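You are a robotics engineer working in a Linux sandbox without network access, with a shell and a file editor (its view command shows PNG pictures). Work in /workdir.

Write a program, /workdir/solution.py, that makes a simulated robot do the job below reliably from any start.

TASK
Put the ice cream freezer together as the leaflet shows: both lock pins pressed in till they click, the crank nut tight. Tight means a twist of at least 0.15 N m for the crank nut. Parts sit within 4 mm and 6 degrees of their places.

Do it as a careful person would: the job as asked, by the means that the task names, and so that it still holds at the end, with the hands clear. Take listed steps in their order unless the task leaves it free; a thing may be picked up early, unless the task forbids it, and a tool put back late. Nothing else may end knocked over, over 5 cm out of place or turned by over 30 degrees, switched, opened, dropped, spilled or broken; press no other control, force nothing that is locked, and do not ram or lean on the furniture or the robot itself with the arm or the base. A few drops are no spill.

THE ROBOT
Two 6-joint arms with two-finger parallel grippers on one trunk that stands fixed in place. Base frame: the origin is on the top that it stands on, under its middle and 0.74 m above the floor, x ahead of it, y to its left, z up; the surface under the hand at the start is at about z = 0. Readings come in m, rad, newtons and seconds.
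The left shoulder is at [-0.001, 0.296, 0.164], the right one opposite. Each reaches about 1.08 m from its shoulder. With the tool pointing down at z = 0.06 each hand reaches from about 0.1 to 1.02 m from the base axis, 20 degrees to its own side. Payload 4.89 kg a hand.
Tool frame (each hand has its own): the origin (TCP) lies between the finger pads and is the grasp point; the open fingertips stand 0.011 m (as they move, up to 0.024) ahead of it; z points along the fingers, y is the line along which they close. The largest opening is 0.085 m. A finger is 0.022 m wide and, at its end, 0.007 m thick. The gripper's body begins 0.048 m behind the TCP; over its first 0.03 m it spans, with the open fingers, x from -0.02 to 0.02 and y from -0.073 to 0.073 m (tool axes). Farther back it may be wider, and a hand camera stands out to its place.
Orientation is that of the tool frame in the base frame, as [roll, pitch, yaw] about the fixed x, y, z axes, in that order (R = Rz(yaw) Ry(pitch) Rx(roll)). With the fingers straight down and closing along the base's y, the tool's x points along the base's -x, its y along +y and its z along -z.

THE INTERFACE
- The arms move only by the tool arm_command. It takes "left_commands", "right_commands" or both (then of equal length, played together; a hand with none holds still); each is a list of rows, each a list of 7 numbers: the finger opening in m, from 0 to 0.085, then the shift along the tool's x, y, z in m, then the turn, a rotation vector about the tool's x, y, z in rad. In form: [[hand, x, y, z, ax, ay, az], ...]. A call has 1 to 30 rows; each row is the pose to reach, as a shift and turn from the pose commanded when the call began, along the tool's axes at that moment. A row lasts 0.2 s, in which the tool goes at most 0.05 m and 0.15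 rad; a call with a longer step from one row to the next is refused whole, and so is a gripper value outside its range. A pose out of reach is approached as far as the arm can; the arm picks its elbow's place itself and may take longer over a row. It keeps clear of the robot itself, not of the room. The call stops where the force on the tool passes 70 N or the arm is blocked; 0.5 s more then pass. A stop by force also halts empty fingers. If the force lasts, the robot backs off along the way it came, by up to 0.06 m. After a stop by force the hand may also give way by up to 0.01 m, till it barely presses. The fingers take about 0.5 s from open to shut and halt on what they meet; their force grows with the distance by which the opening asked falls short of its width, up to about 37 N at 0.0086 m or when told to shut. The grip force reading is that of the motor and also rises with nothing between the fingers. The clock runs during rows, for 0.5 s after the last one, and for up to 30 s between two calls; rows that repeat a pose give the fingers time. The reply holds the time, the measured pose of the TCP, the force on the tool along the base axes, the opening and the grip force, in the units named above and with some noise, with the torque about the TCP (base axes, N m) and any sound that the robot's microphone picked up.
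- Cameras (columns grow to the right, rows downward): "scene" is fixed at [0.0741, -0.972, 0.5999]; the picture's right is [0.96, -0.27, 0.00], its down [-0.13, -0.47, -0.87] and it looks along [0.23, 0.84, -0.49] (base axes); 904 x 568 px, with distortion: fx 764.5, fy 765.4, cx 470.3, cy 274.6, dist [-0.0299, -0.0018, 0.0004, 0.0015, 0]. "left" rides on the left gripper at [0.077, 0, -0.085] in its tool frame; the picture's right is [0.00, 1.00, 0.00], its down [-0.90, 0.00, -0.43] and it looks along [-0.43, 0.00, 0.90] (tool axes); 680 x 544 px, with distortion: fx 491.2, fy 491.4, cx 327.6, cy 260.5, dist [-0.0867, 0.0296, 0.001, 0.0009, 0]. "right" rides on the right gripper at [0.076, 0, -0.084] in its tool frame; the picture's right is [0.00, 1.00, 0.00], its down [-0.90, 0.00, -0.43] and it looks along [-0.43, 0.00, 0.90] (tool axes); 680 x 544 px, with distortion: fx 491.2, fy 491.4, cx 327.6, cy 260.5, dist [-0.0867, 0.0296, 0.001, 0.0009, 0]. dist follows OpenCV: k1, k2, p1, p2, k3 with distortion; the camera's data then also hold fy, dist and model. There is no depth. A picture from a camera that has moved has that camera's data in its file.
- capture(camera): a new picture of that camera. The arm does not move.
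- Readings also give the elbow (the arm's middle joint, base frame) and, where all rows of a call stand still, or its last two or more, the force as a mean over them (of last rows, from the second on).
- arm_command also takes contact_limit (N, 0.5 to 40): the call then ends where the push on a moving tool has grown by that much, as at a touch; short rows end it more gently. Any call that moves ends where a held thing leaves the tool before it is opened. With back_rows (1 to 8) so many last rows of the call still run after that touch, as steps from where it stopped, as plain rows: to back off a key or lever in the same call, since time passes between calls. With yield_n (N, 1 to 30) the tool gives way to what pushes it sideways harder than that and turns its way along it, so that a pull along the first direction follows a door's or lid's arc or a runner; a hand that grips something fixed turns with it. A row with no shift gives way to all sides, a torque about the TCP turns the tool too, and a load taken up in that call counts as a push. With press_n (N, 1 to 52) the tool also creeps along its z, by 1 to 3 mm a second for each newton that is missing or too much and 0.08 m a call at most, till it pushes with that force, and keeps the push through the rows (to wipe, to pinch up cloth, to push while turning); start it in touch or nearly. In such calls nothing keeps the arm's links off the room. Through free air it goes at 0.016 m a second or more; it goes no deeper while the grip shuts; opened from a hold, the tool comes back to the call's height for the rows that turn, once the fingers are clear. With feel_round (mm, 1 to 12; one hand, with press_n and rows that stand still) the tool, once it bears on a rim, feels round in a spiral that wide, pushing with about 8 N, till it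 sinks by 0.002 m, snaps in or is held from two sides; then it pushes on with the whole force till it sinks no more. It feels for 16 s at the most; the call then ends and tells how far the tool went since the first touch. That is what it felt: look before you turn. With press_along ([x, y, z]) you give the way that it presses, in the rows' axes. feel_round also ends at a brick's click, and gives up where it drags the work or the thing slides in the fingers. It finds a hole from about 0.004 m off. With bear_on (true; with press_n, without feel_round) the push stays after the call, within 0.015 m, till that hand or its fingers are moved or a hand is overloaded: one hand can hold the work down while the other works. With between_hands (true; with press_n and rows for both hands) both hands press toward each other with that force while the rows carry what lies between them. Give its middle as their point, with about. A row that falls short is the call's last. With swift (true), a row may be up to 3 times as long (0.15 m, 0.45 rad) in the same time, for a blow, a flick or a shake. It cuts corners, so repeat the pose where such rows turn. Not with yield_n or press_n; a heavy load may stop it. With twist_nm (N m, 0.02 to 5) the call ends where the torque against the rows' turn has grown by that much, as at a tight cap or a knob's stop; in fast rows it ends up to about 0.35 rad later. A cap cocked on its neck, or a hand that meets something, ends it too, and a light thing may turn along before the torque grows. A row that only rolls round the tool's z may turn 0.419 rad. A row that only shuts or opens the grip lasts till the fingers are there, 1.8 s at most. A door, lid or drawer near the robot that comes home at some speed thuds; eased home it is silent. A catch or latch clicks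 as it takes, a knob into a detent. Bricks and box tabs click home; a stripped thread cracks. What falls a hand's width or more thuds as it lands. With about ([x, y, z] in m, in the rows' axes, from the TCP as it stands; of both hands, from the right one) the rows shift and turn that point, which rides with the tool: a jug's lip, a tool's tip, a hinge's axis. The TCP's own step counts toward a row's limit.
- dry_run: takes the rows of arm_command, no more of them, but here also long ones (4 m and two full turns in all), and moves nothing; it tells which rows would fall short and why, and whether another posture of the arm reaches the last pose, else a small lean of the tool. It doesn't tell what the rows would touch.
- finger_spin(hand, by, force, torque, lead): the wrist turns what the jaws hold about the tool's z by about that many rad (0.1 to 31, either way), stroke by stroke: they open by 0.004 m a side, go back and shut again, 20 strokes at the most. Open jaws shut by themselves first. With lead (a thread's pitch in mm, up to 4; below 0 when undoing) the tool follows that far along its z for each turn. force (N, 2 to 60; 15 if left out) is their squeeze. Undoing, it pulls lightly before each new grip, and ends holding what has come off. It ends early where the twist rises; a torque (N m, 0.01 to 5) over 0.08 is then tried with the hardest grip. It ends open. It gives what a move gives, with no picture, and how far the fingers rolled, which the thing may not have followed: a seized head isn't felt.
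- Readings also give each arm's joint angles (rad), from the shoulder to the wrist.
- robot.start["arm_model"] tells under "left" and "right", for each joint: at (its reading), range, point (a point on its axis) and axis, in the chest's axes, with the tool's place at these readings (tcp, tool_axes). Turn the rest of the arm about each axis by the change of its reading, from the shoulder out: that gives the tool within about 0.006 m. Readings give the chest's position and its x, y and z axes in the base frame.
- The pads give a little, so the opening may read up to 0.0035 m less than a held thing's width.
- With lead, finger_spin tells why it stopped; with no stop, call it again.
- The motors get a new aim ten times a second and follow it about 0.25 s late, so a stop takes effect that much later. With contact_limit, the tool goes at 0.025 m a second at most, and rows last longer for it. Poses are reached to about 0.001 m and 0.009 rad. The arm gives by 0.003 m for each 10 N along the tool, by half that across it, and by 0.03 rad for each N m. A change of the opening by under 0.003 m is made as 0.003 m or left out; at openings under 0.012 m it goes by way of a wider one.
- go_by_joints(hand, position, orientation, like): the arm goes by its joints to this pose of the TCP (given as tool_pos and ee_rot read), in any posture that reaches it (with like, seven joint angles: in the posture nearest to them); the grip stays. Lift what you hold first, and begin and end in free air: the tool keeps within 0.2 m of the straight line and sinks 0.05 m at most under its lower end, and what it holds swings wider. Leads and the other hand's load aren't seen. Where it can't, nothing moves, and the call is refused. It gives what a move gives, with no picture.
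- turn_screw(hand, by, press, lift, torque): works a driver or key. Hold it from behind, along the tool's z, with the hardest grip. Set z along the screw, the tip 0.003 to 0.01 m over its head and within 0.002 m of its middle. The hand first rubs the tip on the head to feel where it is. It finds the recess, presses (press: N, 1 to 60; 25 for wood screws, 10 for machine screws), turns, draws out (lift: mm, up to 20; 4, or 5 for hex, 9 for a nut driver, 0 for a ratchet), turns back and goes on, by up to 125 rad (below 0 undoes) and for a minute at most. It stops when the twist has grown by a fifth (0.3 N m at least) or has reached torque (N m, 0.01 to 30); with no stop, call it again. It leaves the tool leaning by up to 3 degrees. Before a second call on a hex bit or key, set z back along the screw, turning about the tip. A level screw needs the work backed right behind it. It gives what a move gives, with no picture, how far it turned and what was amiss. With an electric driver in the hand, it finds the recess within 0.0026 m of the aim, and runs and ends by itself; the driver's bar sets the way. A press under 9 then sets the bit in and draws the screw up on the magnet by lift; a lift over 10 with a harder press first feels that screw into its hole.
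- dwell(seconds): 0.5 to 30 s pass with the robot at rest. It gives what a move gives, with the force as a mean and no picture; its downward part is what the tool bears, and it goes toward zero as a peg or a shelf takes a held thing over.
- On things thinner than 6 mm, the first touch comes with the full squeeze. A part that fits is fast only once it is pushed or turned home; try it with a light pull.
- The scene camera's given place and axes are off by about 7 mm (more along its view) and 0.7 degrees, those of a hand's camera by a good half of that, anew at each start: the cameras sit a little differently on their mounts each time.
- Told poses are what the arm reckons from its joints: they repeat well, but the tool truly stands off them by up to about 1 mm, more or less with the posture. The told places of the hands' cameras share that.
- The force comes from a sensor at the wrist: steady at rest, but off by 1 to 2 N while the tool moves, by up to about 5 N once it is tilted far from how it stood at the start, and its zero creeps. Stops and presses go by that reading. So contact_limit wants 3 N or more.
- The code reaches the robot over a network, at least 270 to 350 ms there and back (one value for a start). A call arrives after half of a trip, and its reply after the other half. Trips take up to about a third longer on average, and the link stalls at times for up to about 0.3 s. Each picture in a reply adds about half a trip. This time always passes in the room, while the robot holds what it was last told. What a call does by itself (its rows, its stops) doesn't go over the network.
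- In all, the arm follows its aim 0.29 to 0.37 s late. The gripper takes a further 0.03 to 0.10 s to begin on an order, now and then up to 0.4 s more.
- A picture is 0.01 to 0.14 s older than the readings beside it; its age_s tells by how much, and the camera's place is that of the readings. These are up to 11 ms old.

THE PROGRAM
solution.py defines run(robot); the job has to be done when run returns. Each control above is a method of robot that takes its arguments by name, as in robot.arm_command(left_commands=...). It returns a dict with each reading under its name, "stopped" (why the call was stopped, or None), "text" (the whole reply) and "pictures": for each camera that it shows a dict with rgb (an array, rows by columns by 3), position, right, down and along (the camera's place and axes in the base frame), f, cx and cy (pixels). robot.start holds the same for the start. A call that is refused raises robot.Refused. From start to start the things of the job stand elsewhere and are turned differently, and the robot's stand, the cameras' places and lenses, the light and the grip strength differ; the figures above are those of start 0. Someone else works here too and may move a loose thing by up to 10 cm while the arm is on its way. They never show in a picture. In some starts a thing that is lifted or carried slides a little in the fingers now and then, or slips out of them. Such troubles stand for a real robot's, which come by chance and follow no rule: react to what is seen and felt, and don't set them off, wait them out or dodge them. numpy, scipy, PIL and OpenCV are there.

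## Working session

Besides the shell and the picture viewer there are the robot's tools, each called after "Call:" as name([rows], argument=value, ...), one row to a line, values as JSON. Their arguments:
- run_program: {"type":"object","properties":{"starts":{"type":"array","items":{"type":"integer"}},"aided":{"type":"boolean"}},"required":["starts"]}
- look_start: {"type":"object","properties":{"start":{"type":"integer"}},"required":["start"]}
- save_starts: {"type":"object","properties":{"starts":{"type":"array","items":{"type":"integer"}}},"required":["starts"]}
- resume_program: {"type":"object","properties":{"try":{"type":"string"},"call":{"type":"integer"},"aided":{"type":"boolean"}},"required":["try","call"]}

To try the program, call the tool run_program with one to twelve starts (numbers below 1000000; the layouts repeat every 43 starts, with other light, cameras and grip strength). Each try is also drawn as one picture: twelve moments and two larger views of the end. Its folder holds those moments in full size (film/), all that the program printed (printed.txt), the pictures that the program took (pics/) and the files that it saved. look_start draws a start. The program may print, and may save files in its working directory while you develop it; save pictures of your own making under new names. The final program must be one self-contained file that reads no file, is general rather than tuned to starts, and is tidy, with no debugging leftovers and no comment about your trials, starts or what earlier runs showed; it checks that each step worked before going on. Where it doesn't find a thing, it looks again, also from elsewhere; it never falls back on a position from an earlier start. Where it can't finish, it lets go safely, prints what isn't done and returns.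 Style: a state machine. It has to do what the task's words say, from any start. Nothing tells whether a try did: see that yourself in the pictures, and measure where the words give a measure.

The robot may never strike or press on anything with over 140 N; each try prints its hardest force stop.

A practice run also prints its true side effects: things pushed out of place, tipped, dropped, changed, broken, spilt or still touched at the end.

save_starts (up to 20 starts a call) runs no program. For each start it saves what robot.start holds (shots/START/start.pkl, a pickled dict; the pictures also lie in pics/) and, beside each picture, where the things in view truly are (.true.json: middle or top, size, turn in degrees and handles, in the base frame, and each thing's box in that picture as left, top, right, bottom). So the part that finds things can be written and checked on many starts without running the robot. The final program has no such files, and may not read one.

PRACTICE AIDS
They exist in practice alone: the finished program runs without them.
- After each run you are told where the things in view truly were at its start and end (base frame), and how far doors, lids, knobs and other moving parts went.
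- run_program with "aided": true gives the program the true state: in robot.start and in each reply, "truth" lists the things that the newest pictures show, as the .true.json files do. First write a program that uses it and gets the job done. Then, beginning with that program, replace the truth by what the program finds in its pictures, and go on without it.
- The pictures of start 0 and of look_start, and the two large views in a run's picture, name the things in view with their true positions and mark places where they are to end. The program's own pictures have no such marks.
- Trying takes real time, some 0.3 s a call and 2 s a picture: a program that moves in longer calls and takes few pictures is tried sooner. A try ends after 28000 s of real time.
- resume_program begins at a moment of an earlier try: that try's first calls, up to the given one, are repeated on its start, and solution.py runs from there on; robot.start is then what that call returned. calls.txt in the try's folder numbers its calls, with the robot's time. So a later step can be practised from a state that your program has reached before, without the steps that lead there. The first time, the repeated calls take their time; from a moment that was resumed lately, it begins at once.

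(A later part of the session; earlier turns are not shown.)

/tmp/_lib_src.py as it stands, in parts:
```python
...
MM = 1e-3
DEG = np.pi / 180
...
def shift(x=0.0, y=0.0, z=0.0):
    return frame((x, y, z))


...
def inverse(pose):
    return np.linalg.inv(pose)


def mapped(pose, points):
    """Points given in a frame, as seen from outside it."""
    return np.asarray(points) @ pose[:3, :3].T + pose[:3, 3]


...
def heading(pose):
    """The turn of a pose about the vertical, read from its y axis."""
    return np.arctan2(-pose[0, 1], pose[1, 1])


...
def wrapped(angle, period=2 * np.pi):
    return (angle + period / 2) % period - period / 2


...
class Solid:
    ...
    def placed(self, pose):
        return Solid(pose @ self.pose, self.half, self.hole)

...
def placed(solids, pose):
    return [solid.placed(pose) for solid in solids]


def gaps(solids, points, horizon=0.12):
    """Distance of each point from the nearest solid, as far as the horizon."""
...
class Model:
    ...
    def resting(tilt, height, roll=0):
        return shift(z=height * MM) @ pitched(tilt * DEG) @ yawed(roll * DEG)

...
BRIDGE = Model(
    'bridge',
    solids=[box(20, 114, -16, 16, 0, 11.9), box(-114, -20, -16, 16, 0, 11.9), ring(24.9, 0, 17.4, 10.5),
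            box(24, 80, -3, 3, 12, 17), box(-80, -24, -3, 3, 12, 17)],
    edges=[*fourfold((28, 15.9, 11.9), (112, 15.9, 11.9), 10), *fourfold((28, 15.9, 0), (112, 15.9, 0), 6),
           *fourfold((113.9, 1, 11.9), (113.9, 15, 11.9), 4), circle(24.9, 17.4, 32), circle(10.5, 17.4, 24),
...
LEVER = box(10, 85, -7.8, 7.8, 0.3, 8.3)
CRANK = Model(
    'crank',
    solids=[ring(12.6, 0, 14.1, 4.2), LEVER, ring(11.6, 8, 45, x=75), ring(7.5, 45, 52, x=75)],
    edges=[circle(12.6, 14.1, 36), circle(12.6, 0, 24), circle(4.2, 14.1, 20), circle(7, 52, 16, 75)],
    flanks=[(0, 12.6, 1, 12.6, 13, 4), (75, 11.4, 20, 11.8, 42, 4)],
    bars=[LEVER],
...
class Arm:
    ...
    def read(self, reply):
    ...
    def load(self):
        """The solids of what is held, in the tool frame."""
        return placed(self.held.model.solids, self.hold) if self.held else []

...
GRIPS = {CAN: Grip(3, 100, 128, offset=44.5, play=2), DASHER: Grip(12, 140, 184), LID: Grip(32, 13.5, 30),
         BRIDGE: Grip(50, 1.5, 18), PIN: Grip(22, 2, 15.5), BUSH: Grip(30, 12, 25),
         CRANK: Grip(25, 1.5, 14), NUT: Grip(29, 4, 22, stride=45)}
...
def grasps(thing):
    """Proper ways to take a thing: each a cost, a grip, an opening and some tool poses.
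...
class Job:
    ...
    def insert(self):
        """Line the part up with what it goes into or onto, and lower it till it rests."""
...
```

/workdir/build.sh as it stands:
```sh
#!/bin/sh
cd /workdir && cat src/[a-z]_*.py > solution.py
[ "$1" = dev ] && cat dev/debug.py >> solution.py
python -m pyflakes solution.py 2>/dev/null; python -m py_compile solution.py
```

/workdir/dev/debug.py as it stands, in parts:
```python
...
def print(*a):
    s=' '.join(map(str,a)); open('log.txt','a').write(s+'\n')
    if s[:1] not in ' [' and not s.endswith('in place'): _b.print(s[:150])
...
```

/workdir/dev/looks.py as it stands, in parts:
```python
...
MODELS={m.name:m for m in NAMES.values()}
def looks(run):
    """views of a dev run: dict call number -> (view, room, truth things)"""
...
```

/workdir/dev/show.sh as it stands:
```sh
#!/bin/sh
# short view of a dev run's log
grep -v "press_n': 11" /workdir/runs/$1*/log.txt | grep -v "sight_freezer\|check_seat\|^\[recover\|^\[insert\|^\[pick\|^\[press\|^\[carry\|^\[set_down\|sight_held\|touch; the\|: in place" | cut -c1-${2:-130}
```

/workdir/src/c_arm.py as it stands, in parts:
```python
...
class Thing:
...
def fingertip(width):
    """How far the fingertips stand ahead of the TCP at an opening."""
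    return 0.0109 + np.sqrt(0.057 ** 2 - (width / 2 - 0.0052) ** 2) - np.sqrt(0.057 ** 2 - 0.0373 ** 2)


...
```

```bash
cd /workdir && sh dev/show.sh 053_start33 200 | sed -n '1,110p'; echo; grep -B8 -A8 "^BRACE" runs/053_start36/log.txt | cut -c1-220
```

```text
   cal left 0.96 [-0.2  1.4  6.8]
   cal right 0.96 [-1.5  3.8  2.3]
[survey #0-26 t44 cpu12] 
[choose #26-26 t44 cpu0] cream can l 0>0 c0.6 at [ 0.491  0.193 -0.   ]
   #29 confirm  can:(-1.0,0.3,0.2) t0.0/0 0.93/96
   #33 confirm  can:(-0.8,0.7,-0.2) t0.0/0 0.83/106
[choose #63-63 t112 cpu0] dasher l 0>0 c0.1 at [ 0.44   0.334 -0.001]
   #66 confirm sher:(-0.7,-0.3,-0.1) t0.0/0 y0.9 0.74/140
   #70 confirm sher:(-0.5,0.0,-0.0) t0.0/0 y0.6 0.72/188
[choose #100-100 t168 cpu2] lid l 30>30 c1.7 at [ 0.29   0.21  -0.001]
   #105 confirm lid:(-0.1,-0.4,-0.6) t0.0/0 0.90/101
   #109 confirm lid:(-0.1,-0.3,-0.5) t0.0/0 0.85/109
   #123 l {} z149.3 F[-0.1, 2.8, 0.7] Tz0.14 w0.0  row 4 (left hand): the held thing left the tool; the commanded pose is now the measu
INSERT: the lid slipped out of the fingers
[survey #125-150 t248 cpu9] 
[choose #150-150 t248 cpu1] lid l 30>30 c1.7 at [ 0.296  0.204 -0.001]
   #153 confirm lid:(-0.6,0.4,-0.4) t0.0/0 0.90/104
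   #157 confirm lid:(-0.3,0.3,-0.5) t0.0/0 0.83/109
[choose #191-191 t315 cpu0] bridge r 0>0 c0.9 at [ 0.514 -0.425  0.   ]
   #198 confirm idge:(0.0,0.6,-0.3) t0.0/0 y-0.1 0.84/144
   #202 confirm idge:(-0.0,0.2,-0.3) t0.0/0 y-0.1 0.80/112
PICK: the fingers met something on their way to the bridge
[survey #210-236 t390 cpu8] 
[choose #236-236 t390 cpu0] bridge r 0>0 c0.9 at [ 0.513 -0.523  0.003]
   #239 confirm idge:(-0.4,0.6,-0.3) t0.0/0 y-0.0 0.84/144
   #243 confirm idge:(-0.3,0.5,-0.7) t0.0/0 y0.0 0.77/112
[choose #275-275 t455 cpu2] lock pin r 60>-30 c3.0 at [ 0.518 -0.129  0.01 ]
   #280 confirm  pin:(-0.3,0.7,0.0) t90.0/90 0.61/118
   #284 confirm  pin:(0.1,1.4,-0.6) t90.0/90 0.61/104
   #296 r {} z115.6 F[-0.5, 1.9, 2.3] Tz0.0 w0.0  row 4 (right hand): the held thing left the tool; the commanded pose is now the meas
INSERT: the lock pin slipped out of the fingers
[survey #298-323 t534 cpu10] 
[choose #323-323 t534 cpu2] lock pin r 45>-45 c3.0 at [ 0.51  -0.202  0.012]
   #326 confirm  pin:(1.3,2.2,10.3) t132.0/74 0.56/100
[choose #326-326 t551 cpu3] lock pin r* 30>-12 c1.3 at [ 0.51  -0.199  0.018]
   #329 confirm  pin:(1.8,1.8,10.2) t132.0/74 0.54/100
   #333 confirm  pin:(1.7,2.1,9.7) t132.0/74 0.51/106
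SET_DOWN: something lies where the lock pin was to be put
not found: crank nut
[survey #352-406 t698 cpu26] 
   #416 confirm  pin:(-66.0,37.3,18.3) t89.7/90 0.18/110
SET_DOWN: the lock pin did not stay where it was put
[survey #416-441 t775 cpu16] 
[choose #441-441 t775 cpu1] lock pin r -30>60 c3.4 at [ 0.554 -0.497  0.012]
   #444 confirm  pin:(-0.4,0.9,-0.4) t90.0/90 0.59/118
   #448 confirm  pin:(0.5,0.1,-1.0) t90.0/90 0.66/94
   #492 r {'press_n': 28} z231.6 F[-2.4, -1.7, 27.5] Tz0.0 w0.0 snap 
[choose #496-496 t872 cpu2] lock pin r* 0>0 c3.7 at [ 0.241 -0.209  0.012]
   #499 confirm  pin:(-1.3,-0.5,0.2) t90.0/90 0.64/120
   #503 confirm  pin:(-0.4,-0.7,-0.6) t90.0/90 0.71/108
   #526 confirm  pin:(-0.3,0.1,-0.4) t90.0/90 0.68/107
[choose #526-526 t919 cpu1] lock pin r 45>-45 c2.8 at [ 0.49  -0.466  0.011]
   #529 confirm  pin:(-0.3,0.4,-0.1) t90.0/90 0.55/120
   #533 confirm  pin:(-0.7,0.3,-1.0) t90.0/90 0.61/110
   #547 r {} z184.6 F[2.1, -0.2, 0.1] Tz0.01 w0.0 thud row 13 (right hand): the held thing left the tool; the commanded pose is now the mea
INSERT: the lock pin slipped out of the fingers
[survey #549-574 t998 cpu9] 
[choose #574-574 t998 cpu1] lock pin r 60>-30 c2.8 at [ 0.656 -0.282  0.012]
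   #577 confirm  pin:(-0.4,0.3,-0.1) t90.0/90 0.65/118
   #581 confirm  pin:(0.0,0.4,-0.4) t90.0/90 0.62/104
   #623 r {'press_n': 28} z231.6 F[-1.1, -0.2, 18.8] Tz0.02 w0.0 snap 
[choose #626-626 t1087 cpu1] bush r 45>45 c2.3 at [ 0.188 -0.362 -0.   ]
   #629 confirm bush:(-0.8,0.0,-1.0) t0.0/0 0.88/70
   #633 confirm bush:(-0.5,-0.3,-1.4) t0.0/0 0.84/88
   #676 r {'press_n': 28} z230.9 F[-5.7, -5.8, 28.6] Tz-0.01 w0.0168  
   #677 r {'press_n': 28} z230.9 F[-5.7, -6.0, 28.9] Tz0.0 w0.0168  
   #678 r {'press_n': 38} z227.1 F[-6.6, -7.5, 35.7] Tz0.01 w0.0129  
   #679 r {} z227.1 F[1.2, 0.2, 2.2] Tz0.01 w0.0156  row 2 (right hand): the held thing left the tool; the commanded pose is now the meas
[choose #681-681 t1170 cpu2] crank r 30>30 c2.6 at [ 0.194 -0.263 -0.   ]
   #684 confirm rank:(-0.1,-0.5,0.6) t0.0/0 y-0.4 0.75/93
   #688 confirm rank:(0.0,-0.8,-0.2) t0.0/0 y-0.3 0.76/109
[choose #718-718 t1225 cpu1] crank nut r* 15>15 c1.9 at [ 0.229 -0.576 -0.   ]
   #723 confirm  nut:(0.0,0.4,-0.2) t0.0/0 0.94/104
   #727 confirm  nut:(0.7,-0.1,-1.3) t0.0/0 0.89/95
   #750 confirm  nut:(-0.1,-0.3,-1.4) t0.0/0 0.82/93
[choose #750-750 t1275 cpu0] crank nut r 0>0 c0.7 at [ 0.491 -0.46  -0.001]
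   #753 confirm  nut:(-1.1,0.1,0.1) t0.0/0 0.94/103
   #757 confirm  nut:(-0.5,-0.4,-0.8) t0.0/0 0.86/95
[start_nut #785-791 t1335 cpu0] 
   #798 sight_crank rank:(0.1,0.4,1.0) t3.1/5 y-0.2  nut:(-0.1,-0.3,2.1) t0.3/0 z228.1 0.73/103
[brace #791-810 t1373 cpu1] 
crank nut: tightened with 0.32 N m
[tighten #810-900 t1564 cpu1] 
   #910 sight_crank rank:(-0.9,-0.2,-1.4) t0.6/0 y0.4  nut:(-0.7,-0.5,1.3) t0.3/0 z220.3 0.78/101
   #930 sight_crank rank:(-0.1,-0.8,-1.0) t0.3/0 y0.3  nut:(-0.4,-0.6,1.1) t0.3/0 z220.1 0.79/99
[align #900-930 t1604 cpu2]  nut:(-0.4,-0.6,1.1) t0.3/0
The freezer is put together.
[finish #930-932 t1610 cpu0] 

   #445 sight_held  nut:(-0.5,0.8,-1.2) t0.4/0 0.74/102 0.74/102 0.74/102 0.74/102 0.30/95 0.74/102 0.74/102 0.74/102 0.56/92 0.41/109 0.56/92 d[ 0.1 -0.  -0. ] r[0.2 0.3 0.1]
   #445 sight_freezer tub:(-0.2,0.2,0.0) t0.0/0 y0.2 sher:(-0.5,0.4,0.6) t0.1/0 y1.2 0.56/666 0.70/56
   #455 r {'contact_limit': 6} z253.3 F[-0.1, 0.5, 1.4] Tz0.01 w0.0297  row 6 (right hand): touch; the comma
[insert #439-455 t701 cpu1] 
   #456 r {'press_n': 11, 'twist_nm': 0.16} z252.5 F[0.0, 0.2, 9.9] Tz0.01 w0.0297  
[start_nut #455-461 t711 cpu0] 
   #464 sight_crank rank:(-0.3,-0.0,1.1) t1.1/4 y-0.8  nut:(-0.1,0.5,1.1) t0.2/0 z227.1 0.70/102
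[brace #461-470 t726 cpu1] 
BRACE: the crank's knob is not where it was
[recover #470-470 t726 cpu0] 
   #473 sight_crank rank:(-0.5,-0.2,1.1) t0.9/4 y-0.7  nut:(-0.3,0.4,1.2) t0.2/0 z227.2 0.73/96
[brace #470-483 t747 cpu1] 
   #497 l {'press_n': 11, 'twist_nm': 0.16} z247.2 F[-0.5, 1.5, 10.7] Tz0.03 w0.029  
   #502 l {'press_n': 11, 'twist_nm': 0.16} z247.6 F[0.7, 0.8, 9.7] Tz-0.03 w0.029  
   #506 l {'press_n': 11, 'twist_nm': 0.16} z247.3 F[0.8, -0.3, 10.4] Tz0.01 w0.029  
   #510 l {'press_n': 11, 'twist_nm': 0.16} z247.0 F[2.2, 0.9, 12.1] Tz0.01 w0.029  
   #515 l {'press_n': 11, 'twist_nm': 0.16} z248.1 F[0.4, 1.2, 10.3] Tz0.04 w0.029  
```

```bash
cd /workdir && python - <<'E'
import re,glob
for f in sorted(glob.glob('runs/0[3-5]*/log.txt')):
    L=open(f).read().split('\n'); ch=None
    for i,l in enumerate(L):
        if l.startswith('[choose') and ' crank ' in l and 'nut' not in l: ch=l.split(']')[1]
        m=re.match(r' +#\d+ sight_held rank:(\S+) (\S+).* r(\[.*\])',l)
        if m and ch and L[i-1].startswith('[pick'): print(f.split('/')[1],ch[:48],m[2],m[3])
E
```

```text
041_start2  crank r 0>0 c1.4 at [ 0.047 -0.147  0.001 t0.0/0 [-0.   0.1 -0.7]
041_start24  crank r 15>15 c2.0 at [ 0.248 -0.278 -0.    t0.4/0 [-0.2 -0.4  0.5]
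041_start25  crank r 0>0 c1.5 at [ 0.315 -0.126 -0.001 t0.1/0 [ 0.  -0.1 -0.1]
041_start4  crank r 15>15 c2.1 at [ 0.088 -0.163  0.001 t0.2/0 [ 0.1  0.2 -0.2]
041_start43  crank r 0>0 c1.5 at [ 0.171  0.004 -0.001 t0.1/0 [-0.1  0.  -0.1]
042_start1  crank r 0>0 c1.4 at [ 0.139 -0.122  0.    t0.2/0 [ 0.1  0.2 -0.5]
042_start10  crank r 0>0 c1.8 at [ 0.443 -0.242 -0.    t1.2/0 [-0.   1.1 -0.7]
042_start5  crank r 0>0 c2.3 at [ 0.137 -0.039  0.002 t0.2/0 [-0.1 -0.   0.2]
042_start7  crank r 0>0 c1.5 at [ 0.256 -0.2    0.    t0.1/0 [-0.  -0.  -0.8]
042_start8  crank l 0>0 c2.7 at [0.14  0.006 0.001 t0.4/0 [-0.   0.1 -0.1]
043_start11  crank r 15>15 c1.8 at [ 0.222 -0.255 -0.001 t0.1/0 [ 0.2  0.1 -0.4]
043_start12  crank r 30>30 c2.8 at [ 0.17  -0.291  0.001 t0.0/0 [-0.1  0.1  0.2]
043_start13  crank r 0>0 c2.1 at [ 0.144 -0.122 -0.    t0.2/0 [ 0.2  0.2 -0. ]
043_start14  crank r -15>-15 c2.1 at [ 0.104 -0.191  0.    t0.2/0 [-0.1 -0.1 -0.1]
043_start15  crank l -30>-30 c3.0 at [0.254 0.026 0.004 t0.7/0 [0.6 0.4 0.6]
043_start16  crank l 0>0 c1.6 at [ 0.14   0.05  -0.001 t0.2/0 [ 0.1  0.2 -0. ]
043_start18  crank r 0>0 c1.5 at [ 0.31  -0.217  0.    t0.0/0 [ 0.  -0.  -0.3]
043_start22  crank r 0>0 c1.4 at [ 0.31  -0.516 -0.    t0.2/0 [ 0.1 -0.1 -0.3]
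044_start21  crank r 0>0 c1.9 at [ 0.157 -0.08  -0.002 t0.9/0 [ 0.   0.7 -0.6]
044_start21  crank r 0>0 c2.0 at [ 0.124 -0.07  -0.003 t0.3/0 [-0.3 -0.  -1. ]
044_start26  crank l 0>0 c1.6 at [0.193 0.012 0.002 t0.1/0 [-0.1  0.1  0.1]
044_start27  crank r 0>0 c2.1 at [ 0.547 -0.038 -0.    t0.2/0 [ 0.2  0.2 -0.5]
044_start28  crank r 15>15 c2.3 at [ 0.292 -0.357 -0.001 t0.5/0 [-0.  -0.7  0.2]
044_start29  crank r -15>-15 c2.1 at [ 0.237 -0.284  0.001 t0.6/0 [0.1 0.6 0.3]
044_start30  crank r 30>30 c2.8 at [ 0.161 -0.267  0.    t0.4/0 [-0.1 -0.5  0.2]
044_start31  crank r 0>0 c1.4 at [ 0.176 -0.17  -0.001 t0.0/0 [-0.   0.2 -0.3]
046_start32  crank r 0>0 c1.4 at [ 0.123 -0.138  0.    t0.1/0 [-0.   0.1 -0.1]
047_start32  crank r 0>0 c1.4 at [ 0.123 -0.138  0.    t0.0/0 [-0.   0.  -0.2]
048_start32  crank r 0>0 c1.4 at [ 0.123 -0.138  0.    t0.1/0 [0.1 0.  0.2]
049_start32  crank r 0>3 c1.5 at [0.417 0.089 0.212 t9.7/10 [-0.8 -5.5 -0.6]
050_start104  crank r 0>0 c1.8 at [ 0.268 -0.22  -0.    t0.0/0 [ 0.   0.  -0.1]
050_start112  crank l 0>0 c1.6 at [0.191 0.013 0.    t0.6/0 [ 0.1  0.2 -0.3]
050_start47  crank r 15>15 c2.2 at [ 0.087 -0.163  0.001 t0.1/0 [-0.1 -0.   0.4]
050_start52  crank r 0>0 c1.7 at [ 0.201 -0.184 -0.001 t1.0/0 [-0.   0.9  0. ]
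050_start60  crank r 15>15 c1.9 at [ 0.251 -0.263 -0.    t0.2/0 [-0.1  0.2  0.2]
050_start62  crank r 0>0 c1.9 at [ 0.408 -0.217  0.    t1.2/0 [ 0.1  1.3 -0.1]
050_start63  crank r 15>15 c2.4 at [ 0.216 -0.287 -0.002 t0.2/0 [ 0.2  0.  -0.4]
050_start66  crank r 0>0 c1.5 at [ 0.406 -0.45  -0.002 t0.3/0 [-0.1 -0.3  0.5]
050_start72  crank r -15>-15 c2.3 at [ 0.238 -0.287  0.001 t0.7/0 [0.1 0.7 0.2]
050_start92  crank r 0>0 c1.8 at [ 0.145 -0.084  0.    t1.0/0 [0.1 1.  0. ]
050_start99  crank r 0>0 c2.1 at [ 0.145 -0.121 -0.    t0.2/0 [-0.1  0.1 -0.4]
051_start130  crank r 0>0 c1.7 at [ 0.139 -0.122 -0.002 t0.1/0 [-0.   0.1 -0. ]
051_start133  crank r 15>15 c2.1 at [ 0.088 -0.164 -0.    t0.3/0 [ 0.  -0.3 -0.2]
051_start134  crank r 0>0 c1.8 at [ 0.135 -0.04  -0.001 t0.1/0 [-0.1  0.2 -0.1]
051_start138  crank r 0>0 c1.6 at [ 0.2   -0.185 -0.    t1.2/0 [0.  1.2 0.5]
051_start140  crank r 15>15 c2.0 at [ 0.223 -0.256 -0.001 t0.2/0 [ 0.3  0.3 -0.6]
051_start145  crank l 0>0 c2.2 at [ 0.138  0.049 -0.004 t0.2/0 [ 0.1 -0.1 -0.6]
051_start146  crank r 15>15 c1.9 at [ 0.25  -0.263 -0.001 t0.2/0 [-0.4  0.2  0.6]
051_start149  crank r 15>15 c2.2 at [ 0.216 -0.286 -0.001 t0.3/0 [ 0.  -0.3 -0.3]
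051_start152  crank r 0>0 c1.2 at [ 0.404 -0.45  -0.001 t0.3/0 [0. 0. 0.]
051_start158  crank r -15>-15 c2.7 at [ 0.238 -0.285 -0.002 t0.6/0 [0.2 0.5 0.5]
051_start74  crank r 0>0 c1.5 at [ 0.177 -0.167 -0.    t0.2/0 [ 0.  -0.2  0.6]
051_start92  crank r 0>0 c1.9 at [ 0.145 -0.084  0.001 t1.0/0 [ 0.1  0.9 -0. ]
053_start33  crank r 30>30 c2.6 at [ 0.194 -0.263 -0.    t0.2/0 [-3.6  0.1  6.8]
053_start36  crank r 0>0 c1.5 at [ 0.173 -0.172 -0.    t0.3/0 [ 0.   0.3 -0.1]
053_start41  crank r 60>60 c4.5 at [ 0.13  -0.285 -0.    t38.2/38 [  5.7 -37.6  -1.2]
```

```bash
cd /workdir && python - <<'E'
import re,glob
for f in sorted(glob.glob('runs/0[4-5]*/log.txt')):
    L=open(f).read().split('\n')
    for i,l in enumerate(L):
        if l=='bush: in place':
            j=i-1; out=[]
            while not L[j].startswith('[insert') and i-j<12:
                m=re.match(r" +#\d+ (\w) (\{.*\}) z(\S+) F(\[.*\]) Tz\S+ w(\S+) (.{0,6})",L[j])
                if m: out.insert(0,f"{m[2][-3:-1]}:{m[3]} {m[4] if 'press' in m[2] else ''} w{m[5]} {m[6].strip()}")
                j-=1
            print(f.split('/')[1],' | '.join(out))
E
grep -n -B14 -A3 "^bush: in place" runs/053_start33/log.txt | cut -c1-200
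```

```text
041_start2  5:237.2  w0.0156 row 9 | 28:230.9 [0.2, -2.1, 27.3] w0.0161  | 28:229.9 [-0.1, -1.7, 27.5] w0.0161  | 38:227.0 [-2.6, -2.5, 37.7] w0.0161 
041_start24  5:236.8  w0.0156 row 8 | 28:230.3 [-4.3, -3.6, 26.7] w0.016  | 28:228.7 [-4.3, -4.3, 27.4] w0.016  | 38:227.2 [-6.6, -5.3, 37.0] w0.0164 
041_start25  5:234.8  w0.0156 row 9 | 28:227.2 [-3.7, -2.0, 27.0] w0.0159 
041_start4  5:235.1  w0.0155 row 1 | 28:226.7 [-1.0, -2.0, 27.2] w0.0155 
041_start43  5:236.2  w0.0155 row 8 | 28:226.2 [-4.5, 3.0, 28.0] w0.016 
042_start1  5:235.2  w0.0159 row 9 | 28:227.6 [-1.1, -1.3, 27.7] w0.0164 
042_start10  5:236.8  w0.0163 row 9 | 28:227.1 [-2.1, -3.5, 27.8] w0.0163 
042_start5  5:236.2  w0.0155 row 8 | 28:226.7 [-2.9, -1.6, 25.4] w0.0155 
042_start7  5:234.9  w0.0159 row 1 | 28:227.3 [-3.7, -4.4, 27.1] w0.0165 
042_start8  5:235.1  w0.0161 row 9 | 28:227.2 [-4.7, -4.7, 27.1] w0.0164 
043_start11  5:236.6  w0.0155 row 8 | 28:227.1 [-5.0, -4.0, 27.7] w0.0158 
043_start12  5:234.6  w0.0165 row 9 | 28:226.8 [-1.9, -1.8, 26.3] w0.0165 
043_start13  5:237.0  w0.0165 row 8 | 28:227.3 [-1.8, -1.2, 24.3] w0.0165 
043_start14  5:234.2  w0.0157 row 9 | 28:226.5 [-1.7, -2.2, 27.9] w0.0159 
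043_start15  5:234.9  w0.0158 row 9 | 28:226.9 [-4.0, -5.0, 26.7] w0.0169 
043_start16  5:234.5  w0.0164 row 1 | 28:227.0 [-4.4, 3.5, 26.5] w0.0164 
043_start18  5:234.8  w0.0156 row 1 | 28:226.7 [-4.1, -4.5, 27.7] w0.0163 
043_start22  5:235.0  w0.0164 row 9 | 28:227.1 [-4.4, -5.0, 27.5] w0.0164 
044_start21  5:237.5  w0.0163 row 8 | 28:231.1 [-3.6, -5.6, 29.2] w0.0163  | 28:231.1 [-3.5, -5.7, 29.3] w0.0163  | 38:227.2 [-3.9, -7.1, 38.9] w0.0144  | {:227.1  w0.0156 row 2
044_start26  5:236.9  w0.0164 row 8 | 28:227.6 [-6.7, 5.1, 27.8] w0.0164 
044_start27  5:235.1  w0.0163 row 9 | 28:227.1 [-3.1, -4.5, 28.7] w0.0167 
044_start28  5:237.3  w0.0158 row 8 | 28:231.0 [-2.4, -0.6, 27.5] w0.0165  | 28:229.9 [-0.5, -0.9, 28.3] w0.0158  | 38:227.3 [-1.7, -1.6, 36.7] w0.0165 
044_start29  5:236.6  w0.016 row 9 | 28:230.5 [-4.0, -3.9, 27.9] w0.0164  | 28:230.2 [-4.0, -3.9, 27.9] w0.0164  | 38:226.5 [-5.5, -6.0, 39.1] w0.0168 
044_start30  5:236.7  w0.0165 row 8 | 28:230.2 [-2.4, 1.9, 27.0] w0.0165  | 28:228.9 [-3.5, 1.3, 27.5] w0.0165  | 38:226.9 [-3.3, 2.1, 38.3] w0.0168 
044_start31  5:236.9  w0.0161 row 8 | 28:227.4 [-2.8, -0.6, 25.0] w0.0164 
046_start32  5:237.1  w0.016 row 9 | 28:231.0 [-4.0, -3.9, 27.5] w0.016  | 28:230.6 [-4.0, -4.0, 27.9] w0.016  | 38:226.8 [-6.2, -5.8, 39.0] w0.0163 
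047_start32  5:235.4  w0.016 row 1 | 28:230.5 [-4.0, -4.1, 28.4] w0.016  | 28:229.5 [-1.9, -4.1, 26.9] w0.0163  | 38:226.8 [-3.6, -5.4, 38.1] w0.0168 
050_start104  5:236.8  w0.0156 row 8 | 28:228.9 [-4.9, -5.7, 25.4] w0.016  | 28:227.1 [-4.8, -6.0, 27.1] w0.016 
050_start112  5:236.5  w0.0163 row 9 | 28:230.4 [-1.9, 3.1, 27.1] w0.0168  | 28:230.3 [-1.9, 3.1, 27.2] w0.0168  | 38:226.9 [-2.9, 3.0, 39.9] w0.0168 
050_start47  5:234.3  w0.0164 row 1 | 28:226.5 [-1.8, -1.1, 27.8] w0.0168 
050_start52  5:236.3  w0.0157 row 8 | 28:228.6 [-5.0, -2.8, 26.0] w0.0157  | 28:226.7 [-5.1, -2.9, 28.3] w0.0157 
050_start60  5:235.0  w0.0163 row 9 | 28:226.8 [-3.5, -6.6, 28.7] w0.0137 
050_start62  5:234.8  w0.016 row 1 | 28:227.0 [-2.1, -0.6, 27.4] w0.016 
050_start63  5:236.8  w0.016 row 8 | 28:227.3 [-0.8, 4.1, 27.2] w0.0163 
050_start66  5:237.0  w0.0166 row 8 | 28:230.2 [-4.0, -2.6, 26.3] w0.0166  | 28:229.4 [-4.4, -3.0, 27.5] w0.0169  | 38:226.7 [-7.8, -5.4, 39.8] w0.0169 
050_start72  5:237.2  w0.0163 row 8 | 28:230.3 [-4.3, -4.7, 26.8] w0.0163  | 28:228.8 [-3.4, -4.6, 27.4] w0.0163  | 38:226.8 [-4.8, -5.9, 36.8] w0.0167 
050_start92  5:236.5  w0.0159 row 9 | 28:227.3 [-2.8, -2.1, 24.4] w0.0159 
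050_start99  5:237.6  w0.0163 row 8 | 28:231.7 [-3.3, -5.3, 27.4] w0.0163  | 28:231.3 [-3.4, -5.9, 29.5] w0.0163  | 38:227.4 [-4.8, -8.3, 38.7] w0.0168 
051_start130  5:236.7  w0.0159 row 8 | 28:226.9 [-2.6, -1.3, 27.9] w0.0163 
051_start133  5:237.0  w0.0157 row 8 | 28:228.8 [-4.1, -5.7, 24.8] w0.0157  | 28:227.1 [-4.3, -6.3, 27.7] w0.0157 
051_start134  5:236.3  w0.0156 row 8 | 28:227.1 [-1.9, -0.5, 28.2] w0.0161 
051_start138  5:234.8  w0.0163 row 9 | 28:227.0 [-2.7, -1.3, 27.4] w0.0167 
051_start140  5:237.2  w0.0155 row 8 | 28:228.8 [-4.4, -3.6, 25.2] w0.0158  | 28:227.3 [-4.9, -4.1, 28.3] w0.0158 
051_start145  5:236.9  w0.0164 row 8 | 28:231.0 [-2.9, 2.4, 27.4] w0.0164  | 28:228.1 [-3.0, 2.6, 26.0] w0.0135 
051_start146  5:236.4  w0.0164 row 8 | 28:230.4 [-1.7, -2.4, 27.5] w0.0164  | 28:229.7 [-1.7, -3.0, 27.7] w0.0164  | 38:226.6 [-0.9, -3.6, 36.6] w0.0169 
051_start149  5:237.0  w0.0164 row 8 | 28:230.9 [-3.4, 4.5, 27.7] w0.0168  | 28:230.8 [-3.1, 4.1, 27.9] w0.0168  | 38:227.2 [-3.2, 3.9, 39.4] w0.0132 
051_start152  5:235.8  w0.0159 row 9 | 28:227.3 [-3.1, -1.1, 28.0] w0.0165 
051_start158  5:237.0  w0.0164 row 8 | 28:226.7 [-3.9, -3.1, 26.7] w0.0168 
051_start74  5:234.6  w0.0165 row 1 | 28:226.8 [-2.6, -1.7, 28.1] w0.0168 
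051_start92  5:236.3  w0.0159 row 8 | 28:226.9 [-2.5, -1.5, 24.6] w0.0159 
053_start33  5:236.8  w0.0165 row 8 | 28:230.9 [-5.7, -5.8, 28.6] w0.0168  | 28:230.9 [-5.7, -6.0, 28.9] w0.0168  | 38:227.1 [-6.6, -7.5, 35.7] w0.0129  | {:227.1  w0.0156 row 2
053_start36  5:235.3  w0.0157 row 9 | 28:227.0 [-2.7, -1.0, 27.8] w0.0164 
053_start41  5:236.0  w0.0155 row 9 | 28:227.8 [-5.5, 5.6, 28.7] w0.0155 
168-[pick #626-644 t1115 cpu1] 
169-   #645 sight_held bush:(-0.0,0.4,-0.7) t0.0/0 0.88/82 0.87/81 0.86/70 0.84/60 0.88/82 0.84/68 0.88/82 0.85/68 0.88/83 d[-0.  -0.  -0.4] r[ 0.  -0.1  0. ]
170-[carry #644-645 t1115 cpu0] bush r 45>45 c2.3 at [ 0.188 -0.362  0.074]
171-   #648 sight_freezer tub:(-0.4,-0.1,0.3) t0.0/0 y-0.5 sher:(0.0,-0.6,0.7) t0.1/0 y-0.4 idge:(-0.3,-0.6,0.2) t0.3/0 y-0.5 0.64/403 0.80/59 0.60/107
172-   #653 sight_held bush:(0.2,0.3,0.9) t1.0/2 0.82/80 0.83/70 0.85/65 0.86/60 0.84/70 0.84/60 0.85/82 0.80/60 0.85/82 d[-0.3 -0.   1.1] r[0.  0.8 0. ]
173-   #653 sight_freezer tub:(-0.5,-0.2,0.4) t0.0/0 y-0.6 sher:(-0.0,-0.7,0.7) t0.1/0 y-0.5 idge:(-0.4,-0.7,0.1) t0.3/0 y-0.5 0.64/591 0.77/72 0.63/145
174-   #663 r {'contact_limit': 6} z228.7 F[2.9, -0.6, -1.2] Tz-0.15 w0.0288  row 5 (right hand): touch; the comma
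175-   #667 check_seat bush:(-0.3,-0.3,0.2) t0.2/0 z190.7 0.75/82 disp1.6
176-[insert #645-667 t1146 cpu1] 
177-   #675 r {'contact_limit': 5} z236.8 F[0.3, -1.0, -0.2] Tz0.01 w0.0165  row 8 (right hand): touch; the comma
178-   #676 r {'press_n': 28} z230.9 F[-5.7, -5.8, 28.6] Tz-0.01 w0.0168  
179-   #677 r {'press_n': 28} z230.9 F[-5.7, -6.0, 28.9] Tz0.0 w0.0168  
180-   #678 r {'press_n': 38} z227.1 F[-6.6, -7.5, 35.7] Tz0.01 w0.0129  
181-   #679 r {} z227.1 F[1.2, 0.2, 2.2] Tz0.01 w0.0156  row 2 (right hand): the held thing left the tool; the commanded pose is now the meas
182:bush: in place
183-[press #667-681 t1170 cpu0] 
184-[choose #681-681 t1170 cpu2] crank r 30>30 c2.6 at [ 0.194 -0.263 -0.   ]
185-   #684 confirm rank:(-0.1,-0.5,0.6) t0.0/0 y-0.4 0.75/93
```

```bash
cd /workdir && python - <<'E'
import re
for run in ('052_start33',):
    L=[l.split() for l in open(f'runs/{run}/calls.txt') if re.match(r'\d+ [\d.]+ s',l)]
    t0=0; s=''
    for n,t,_,k,*r in L:
        d=float(t)-t0; t0=float(t)
        if k=='capture': s+=f'\n#{n} t{t} C '
        elif k=='dry_run': s+='.'
        else: s+=f'{d:.1f} '
        if r: s+=str(r)
    print(s)
E
head -5 runs/052_start33/calls.txt; cat runs/052_start33/printed.txt
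```

```text
.3.3 .2.9 .3.2 
#7 t10.9 C .3.6 
#10 t15.5 C .3.4 
#13 t19.7 C .4.4 .3.5 
#18 t29.2 C .4.5 
#21 t34.7 C .3.4 
#24 t39.1 C .4.7 .3.2 
#29 t61.7 C 2.2 .2.4 
#33 t66.9 C .1.7 .3.9 1.4 1.3 1.6 .2.8 
#43 t81.1 C .3.6 
#46 t86.0 C .2.3 
#49 t89.3 C .1.6 .7.7 .2.9 .2.3 1.5 .2.2 
#61 t110.0 C .4.0 
#64 t115.5 C 1.5 .2.4 
#68 t120.2 C .1.5 1.4 1.4 .3.9 1.4 1.3 1.6 .2.8 
#80 t137.1 C .3.9 
#83 t142.7 C .1.7 
#86 t145.5 C .1.5 1.4 1.4 .7.7 .2.5 .2.2 1.6 .1.9 
#100 t168.8 C .1.7 .3.1 
#105 t176.7 C 1.8 .2.3 
#109 t181.4 C .1.6 1.3 1.4 .4.0 1.3 1.4 1.6 .2.8 
#121 t198.5 C .3.0 .2.4 
#126 t205.6 C .2.4 
#129 t209.0 C .1.6 1.4 1.4 .3.6 .4.8 .2.4 1.6 .1.9 
#143 t230.3 C .4.4 .3.8 
#148 t240.2 C 1.8 .2.4 
#152 t245.2 C .1.5 1.5 1.4 .3.9 1.3 2.3 .2.8 
#163 t261.6 C .4.1 
#166 t267.2 C .2.4 
#169 t270.6 C .1.5 1.5 1.4 .4.5 .3.0 .1.9 1.7 .1.9 
#183 t290.6 C .2.4 .2.6 
#188 t299.0 C 2.0 .2.7 
#192 t304.4 C .1.5 .4.2 1.4 1.4 1.5 .2.7 
#202 t319.2 C .3.6 .2.1 
#207 t326.7 C .2.3 
#210 t330.0 C .1.7 1.3 1.4 .3.2 .2.0 .1.7 2.0 .1.9 
#224 t347.9 C 2.0 .4.4 .1.8 1.3 1.4 .3.0 2.9 1.4 .1.9 .5.2 
#240 t378.8 C 1.9 .2.8 
#244 t384.2 C .1.6 .4.0 1.4 1.3 1.6 .2.8 
#254 t398.7 C .2.6 .3.0 
#259 t406.1 C .3.0 .3.1 1.5 .2.0 
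#267 t417.6 C .2.4 
#270 t422.2 C 1.9 .2.5 
#274 t427.3 C .1.7 1.4 1.3 .4.0 1.5 .2.7 
#284 t441.6 C .4.5 .4.6 
#289 t452.4 C .2.4 
#292 t455.9 C .1.6 1.4 1.3 .3.3 .1.7 .2.0 1.4 1.6 .2.0 
#307 t474.8 C 1.9 .5.2 .1.9 1.4 1.3 .2.7 3.1 1.4 .2.0 .3.4 
#323 t502.9 C 2.6 .2.1 
#327 t508.3 C .1.7 1.3 1.4 .4.0 1.3 1.4 1.5 .2.8 
#339 t526.0 C .4.6 
#342 t532.0 C .2.2 
#345 t535.1 C .1.6 1.4 1.4 .4.8 .2.0 .1.9 1.6 .2.0 
#359 t554.4 C 1.8 .3.0 .2.2 .1.8 .2.3 3.0 3.0 3.0 1.4 .2.0 .4.0 
#377 t587.6 C 1.7 .2.1 
#381 t592.1 C .1.6 1.3 1.3 .4.0 1.4 1.4 1.1 .2.8 
#393 t608.7 C .4.4 
#396 t616.3 C .2.4 
#399 t619.8 C .1.5 1.4 1.4 .3.3 .1.8 .2.2 1.7 .2.0 
#413 t637.9 C .4.0 .3.9 
#418 t649.7 C 1.6 .2.1 
#422 t654.2 C .1.5 1.4 .4.0 2.2 .2.8 
#431 t667.6 C .3.6 
#434 t672.7 C .3.0 .3.0 1.7 .2.0 
#442 t683.9 C .2.4 
#445 t687.4 C 1.6 .2.4 
#449 t692.1 C .1.6 1.4 1.3 .4.2 1.3 1.5 1.9 .2.7 
#461 t709.6 C .5.6 
#464 t716.6 C .1.9 
#467 t719.5 C .1.6 1.3 1.4 .2.1 .1.5 .2.1 4.3 1.3 1.6 .2.0 
#483 t741.4 C .2.2 
#486 t744.5 C 3.0 .4.6 .4.5 
#492 t757.6 C .1.6 1.3 1.3 .4.0 1.6 .4.3 
#502 t773.6 C .1.6 1.3 1.4 .3.6 1.6 3.5 2.0 2.5 1.6 3.3 2.0 2.6 1.4 1.5 1.6 3.3 2.0 2.6 1.6 3.4 2.0 2.6 1.3 1.5 3.3 2.0 2.6 1.6 3.4 1.9 2.5 1.4 1.3 1.7 3.3 2.1 2.6 1.3 1.4 1.6 3.3 2.1 2.5 1.4 1.6 3.4 2.0 2.6 1.6 3.4 1.9 2.7 1.5 3.3 2.1 2.6 1.3 1.4 1.5 3.4 2.0 2.6 1.4 1.6 3.4 2.1 2.5 1.4 1.5 3.3 2.0 2.6 1.4 1.3 1.6 2.5 1.5 2.0 1.5 2.2 2.2 2.1 2.1 2.2 2.2 2.0 1.5 .1.9 
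#594 t963.1 C .2.2 .4.2 .2.2 
#601 t973.3 C .4.8 
1 0.3 s dry_run
2 3.6 s arm_command
3 4.0 s dry_run
4 6.9 s arm_command
5 7.4 s dry_run
cream can: in place
dasher: in place
lid: in place
bridge: in place
lock pin: in place
lock pin: in place
bush: in place
crank: in place
crank nut: tightened with 0.29 N m
crank nut: in place
The freezer is put together.
```

```bash
cd /workdir && cat > solution.py <<'E'
def run(robot):
    print(robot.start.get('stopped'))
    print(robot.start.get('text')[:900])
    robot.capture(camera='right')
E
```

```text
(no output)
```

Call:
resume_program(try="052_start33", call=390, aided=true)

```text
start 33: the program ran to its end; ended at 606 s after 1 calls; force stops 1, the hardest at 70 N; side effects: ice crank is still touched; picture: runs/054_start33/film.png
truly, at the start (base frame, m): freezer tub middle [0.349, -0.027, 0.094], turned -80.0 degrees; cream can middle [0.492, 0.193, 0.064], turned -35.0 degrees; dasher middle [0.441, 0.334, 0.104], turned -130.0 degrees; can lid middle [0.29, 0.211, 0.015], turned 124.0 degrees; freezer bridge middle [0.515, -0.424, 0.009], turned 73.0 degrees; bearing bush middle [0.189, -0.361, 0.012], turned 113.0 degrees; freezer crank middle [0.227, -0.28, 0.026], turned -30.0 degrees; lock pin middle [0.519, -0.126, 0.011], turned 83.0 degrees; lock pin middle [0.241, -0.205, 0.011], turned 90.0 degrees; crank nut middle [0.229, -0.575, 0.012], turned -6.0 degrees; leaflet middle [0.682, -0.042, 0.133], turned -94.0 degrees; pin holder middle [0.375, -0.33, 0.015], turned -90.0 degrees
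truly, at the end (base frame, m): freezer tub middle [0.349, -0.027, 0.094], turned -80.0 degrees; cream can middle [0.349, -0.028, 0.08], turned -75.0 degrees; dasher middle [0.349, -0.028, 0.124], turned 180.0 degrees; can lid middle [0.35, -0.028, 0.15], turned 167.0 degrees; freezer bridge middle [0.348, -0.027, 0.185], turned 100.0 degrees; bearing bush middle [0.349, -0.027, 0.192], turned 133.0 degrees; freezer crank middle [0.226, -0.284, 0.026], turned -34.0 degrees; lock pin middle [0.332, 0.072, 0.186], turned 141.0 degrees; lock pin middle [0.366, -0.125, 0.186], turned -68.0 degrees; crank nut middle [0.229, -0.575, 0.012], turned -6.0 degrees; pin holder middle [0.375, -0.33, 0.015], turned -90.0 degrees
stopped in row 1 (right hand): the force on the tool passed its limit at 70 N (the readings are from after the stop); the commanded pose is now the measured one
time_s: 605.2
left_tool_pos: [0.3506, 0.3276, 0.4659]
left_ee_rot: [3.138, 0.004, -3.07]
left_ft_force: [1.5, 0.9, -0.6]
left_mean force: [1.73, 0.96, -0.61]
left_torque: [-0.11, 0.23, 0.01]
left_width: 0.0456
left_finger_force: 0.1
left_joint angles: [-0.143, -0.449, 0.0, 1.597, 1.152, 1.574, -0.073]
left_elbow: [-0.1211, 0.387, 0.547]
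right_tool_pos: [0.1932, -0.2556, 0.0293]
right_ee_rot: [-3.14, -0.52, -1.313]
right_ft_force: [0.8, -1.0, -1.3]
right_mean force: [-0.59, -1.13, 1.54]
right_torque: [0.0, 0.03, -0.02]
right_width: 0.0252
right_finger_force: 30.9
right_joint angles: [0.757, -0.134, 0.0, 2.658, 2.258, 2.023, -1.011]
right_elbow: [0.014, -0.4541, 0.5848]
right joints allow a turn about the tool's z of: [4.014, -1.92]
chest position: [0.0001, 0.0002, 0.1642]
chest axes: [[1.0, 0.0, 0.0], [0.0, 1.0, 0.0], [0.0, 0.0, 1.0]]
stops so far: 1, the hardest at 70 N
stopped in row 1
```

```bash
cd /workdir && ./build.sh && ls runs | tail -3
```

```text
053_start36
053_start41
054_start33
```

```bash
cd /workdir && export OMP_NUM_THREADS=1 OPENBLAS_NUM_THREADS=1; cat > dev/x50.py <<'E'
"""past picks: how the closed fingers stand to the part (dense pad), by part"""
import sys; sys.path.insert(0,'/workdir/dev')
from looks import *
def pad(width):
    tip=fingertip(width); return np.array([(x,s*(width/2+y),tip-z) for x in np.linspace(-.011,.011,12) for y in (0,.003,.007) for z in np.linspace(0,.03,16) for s in(1,-1)])
out=[]
for d in sorted(glob.glob('/workdir/runs/0[45]*')):
    if not os.path.exists(d+'/looks.pkl'): continue
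    st,L=pickle.load(open(d+'/looks.pkl','rb')); prev=None
    for l in L:
        if l['held'] is not None and prev is None:
            n,P=l['things'][l['held']]; m=MODELS[n]
            if m in (CRANK,BRIDGE):
                T=l['arms'][l['arm']][0]; th=Thing(m,P); w=GRIPS[m].width*MM
                S=placed([LEVER] if m is CRANK else [s for s in m.solids if s.hole is None],P)
                g=gaps(S,mapped(T,pad(w))).min()
                out.append((n,round(g*1e3,1),os.path.basename(d),round(wrapped(heading(T)-heading(P))/DEG),round(np.arctan2(T[2,0],-T[2,2])/DEG),round((mapped(inverse(P),mapped(T,pad(w)))[:,2].min())*1e3,1)))
        prev=l['held']
for n in ('crank','bridge'):
    print(*[o for o in sorted(out) if o[0]==n][:22],sep='\n'); print(len([o for o in out if o[0]==n]))
E
python dev/x50.py
```

```text
('crank', np.float64(-1.0), '053_start41', -135, 60, np.float64(3.5))
('crank', np.float64(-0.4), '043_start15', 45, -30, np.float64(3.5))
('crank', np.float64(-0.2), '053_start33', 135, 30, np.float64(3.1))
('crank', np.float64(0.5), '050_start60', -165, 15, np.float64(1.6))
('crank', np.float64(0.6), '051_start146', -165, 15, np.float64(2.4))
('crank', np.float64(0.9), '043_start11', 165, 15, np.float64(2.1))
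('crank', np.float64(0.9), '051_start140', 165, 15, np.float64(2.7))
('crank', np.float64(1.0), '046_start32', 165, 0, np.float64(1.7))
('crank', np.float64(1.2), '044_start21', 165, -1, np.float64(4.0))
('crank', np.float64(1.2), '049_start32', 165, 0, np.float64(0.3))
('crank', np.float64(1.3), '041_start43', 165, 0, np.float64(2.3))
('crank', np.float64(1.3), '043_start16', -165, 0, np.float64(2.5))
('crank', np.float64(1.3), '044_start26', 165, 0, np.float64(1.4))
('crank', np.float64(1.3), '044_start27', -165, 0, np.float64(2.2))
('crank', np.float64(1.3), '048_start32', 165, 0, np.float64(1.8))
('crank', np.float64(1.3), '050_start62', -15, 0, np.float64(1.1))
('crank', np.float64(1.3), '050_start92', 15, 0, np.float64(1.5))
('crank', np.float64(1.3), '051_start138', -15, 0, np.float64(2.3))
('crank', np.float64(1.3), '051_start145', -165, 0, np.float64(5.4))
('crank', np.float64(1.4), '041_start25', -165, 0, np.float64(2.2))
('crank', np.float64(1.4), '042_start10', 15, 0, np.float64(1.5))
('crank', np.float64(1.4), '043_start13', -165, 0, np.float64(1.7))
79
('bridge', np.float64(-1.3), '051_start146', -150, 15, np.float64(4.0))
('bridge', np.float64(-1.2), '041_start24', -150, 15, np.float64(1.4))
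('bridge', np.float64(-1.1), '043_start12', -150, 15, np.float64(1.9))
('bridge', np.float64(-1.0), '053_start36', -30, 15, np.float64(2.3))
('bridge', np.float64(-0.9), '050_start60', -150, 15, np.float64(3.3))
('bridge', np.float64(-0.4), '043_start11', -30, 0, np.float64(3.1))
('bridge', np.float64(-0.3), '042_start8', -150, 15, np.float64(5.7))
('bridge', np.float64(-0.3), '050_start99', -150, 0, np.float64(2.1))
('bridge', np.float64(-0.2), '044_start21', -30, 0, np.float64(1.5))
('bridge', np.float64(-0.2), '044_start28', -150, 0, np.float64(0.9))
('bridge', np.float64(-0.2), '051_start138', -150, 0, np.float64(1.8))
('bridge', np.float64(-0.2), '051_start152', -150, 0, np.float64(3.6))
('bridge', np.float64(-0.1), '041_start43', -150, 0, np.float64(1.3))
('bridge', np.float64(-0.1), '042_start1', -150, 0, np.float64(1.7))
('bridge', np.float64(-0.1), '043_start14', -30, 0, np.float64(3.1))
('bridge', np.float64(-0.1), '050_start52', -150, 0, np.float64(2.2))
('bridge', np.float64(-0.1), '051_start134', -30, 0, np.float64(0.9))
('bridge', np.float64(-0.1), '053_start33', -150, 0, np.float64(1.5))
('bridge', np.float64(-0.1), '053_start41', -30, 0, np.float64(1.2))
('bridge', np.float64(0.0), '042_start5', -30, 0, np.float64(3.0))
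('bridge', np.float64(0.0), '043_start15', -30, 0, np.float64(2.9))
('bridge', np.float64(0.0), '044_start29', -30, 0, np.float64(4.5))
53
```

```bash
cd /workdir && export OMP_NUM_THREADS=1 OPENBLAS_NUM_THREADS=1; cat > dev/x51.py <<'E'
"""grips on offer, with the dense gap of the shut pads to the lever / arms"""
import sys; sys.path.insert(0,'/workdir/dev')
from looks import *
def pad(width):
    tip=fingertip(width); return np.array([(x,s*(width/2+y),tip-z) for x in np.linspace(-.011,.011,23) for y in (0,.003,.007) for z in np.linspace(0,.03,31) for s in(1,-1)])
for m in (CRANK,BRIDGE):
    th=Thing(m,shift(.4,0)); S=placed([LEVER] if m is CRANK else [s for s in m.solids if s.hole is None],th.pose)
    for cost,grip,op,tools in grasps(th):
        if op>(grip.width+10)*MM:
            T=tools[0]; low=mapped(T,pad(grip.width*MM))[:,2].min()
            print(m.name,round(np.arctan2(T[2,0],-T[2,2])/DEG),f'low{low*1e3:.0f} c{cost:.1f}',' '.join(f'{round(wrapped(heading(T))/DEG)}:{gaps(S,mapped(T,pad(grip.width*MM))).min()*1e3:.1f}' for T in tools if wrapped(heading(T))>-.01))
for m in GRIPS:
    for rest in m.rests+m.falls:
        th=Thing(m,shift(.4,0)@m.resting(*rest)); print(m.name,rest,sum(len(g[3]) for g in grasps(th)),end='; ')
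E
python dev/x51.py
```

```text
crank -45 low1 c1.4 0:5.2 15:2.5 30:-0.2
crank -30 low1 c1.5 0:4.9 15:2.1 30:-0.3 45:-1.8 150:-0.7 165:2.2
crank -15 low2 c1.0 0:4.7 15:0.8 165:1.8
crank 0 low2 c0.4 0:4.7 15:1.4 165:1.4
crank 0 low5 c1.2 0:4.7 15:1.4 165:1.4
crank 15 low2 c1.0 0:4.7 15:1.8 165:0.8
crank 30 low2 c1.5 0:5.0 15:2.2 30:-0.7 135:-1.8 150:-0.3 165:2.1
crank 45 low2 c1.4 150:-0.2 165:2.5
crank 60 low2 c1.3 150:-0.7 165:2.2
crank 60 low3 c2.0 150:0.8 165:3.6
bridge -45 low1 c1.1 15:5.5 30:0.4 150:0.4 165:5.5
bridge -45 low4 c2.1 0:11.3 15:5.5 30:0.4 150:0.4 165:5.5
bridge -30 low1 c1.0 0:10.3 15:4.3 30:-0.6 150:-0.6 165:4.3
bridge -30 low4 c2.3 0:11.5 15:5.7 30:0.6 150:0.6 165:5.7
bridge -15 low1 c0.6 0:11.1 15:4.7 30:-1.1 150:-1.1 165:4.7
bridge -15 low4 c1.6 0:11.6 15:5.0 30:-0.7 150:-0.7 165:5.0
bridge 0 low2 c0.2 0:12.7 15:6.0 30:0.2 150:0.2 165:6.0
bridge 0 low5 c0.7 0:12.7 15:6.0 30:0.2 150:0.2 165:6.0
bridge 0 low8 c1.9 0:12.7 15:6.0 30:0.2 150:0.2 165:6.0
bridge 15 low2 c0.6 0:11.1 15:4.7 30:-1.1 150:-1.1 165:4.7
bridge 15 low4 c1.6 0:11.6 15:5.0 30:-0.7 150:-0.7 165:5.0
bridge 30 low2 c1.0 0:10.3 15:4.3 30:-0.6 150:-0.6 165:4.3
bridge 30 low4 c2.3 0:11.5 15:5.7 30:0.6 150:0.6 165:5.7
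bridge 45 low2 c1.1 0:11.3 15:5.5 30:0.4 150:0.4 165:5.5
bridge 45 low4 c2.1 0:11.3 15:5.5 30:0.4 150:0.4 165:5.5
bridge 60 low2 c1.2 0:9.5 15:4.1 30:-0.6 150:-0.6 165:4.1
bridge 60 low3 c1.7 0:9.5 15:4.1 30:-0.6 150:-0.6 165:4.1
cream can (0, 0) 192; cream can (90, 46) 48; dasher (0, 0) 1536; dasher (100, 38.2, 60) 206; dasher (100, 38.2, -60) 206; dasher (100, 41, 90) 232; dasher (100, 41, 0) 222; lid (0, 0) 816; bridge (0, 0) 336; lock pin (90, 11) 216; lock pin (132, 18.2) 240; lock pin (180, 19.5) 480; bush (0, 0) 480; bush (180, 23) 192; bush (69, 8.7) 324; bush (90, 15) 300; crank (0, 0) 136; crank (90, 12.6, 90) 228; crank (90, 12.6, -90) 228; crank nut (0, 0) 272; crank nut (68, 8) 276; crank nut (90, 14.1) 300; crank nut (180, 24) 272; 
```

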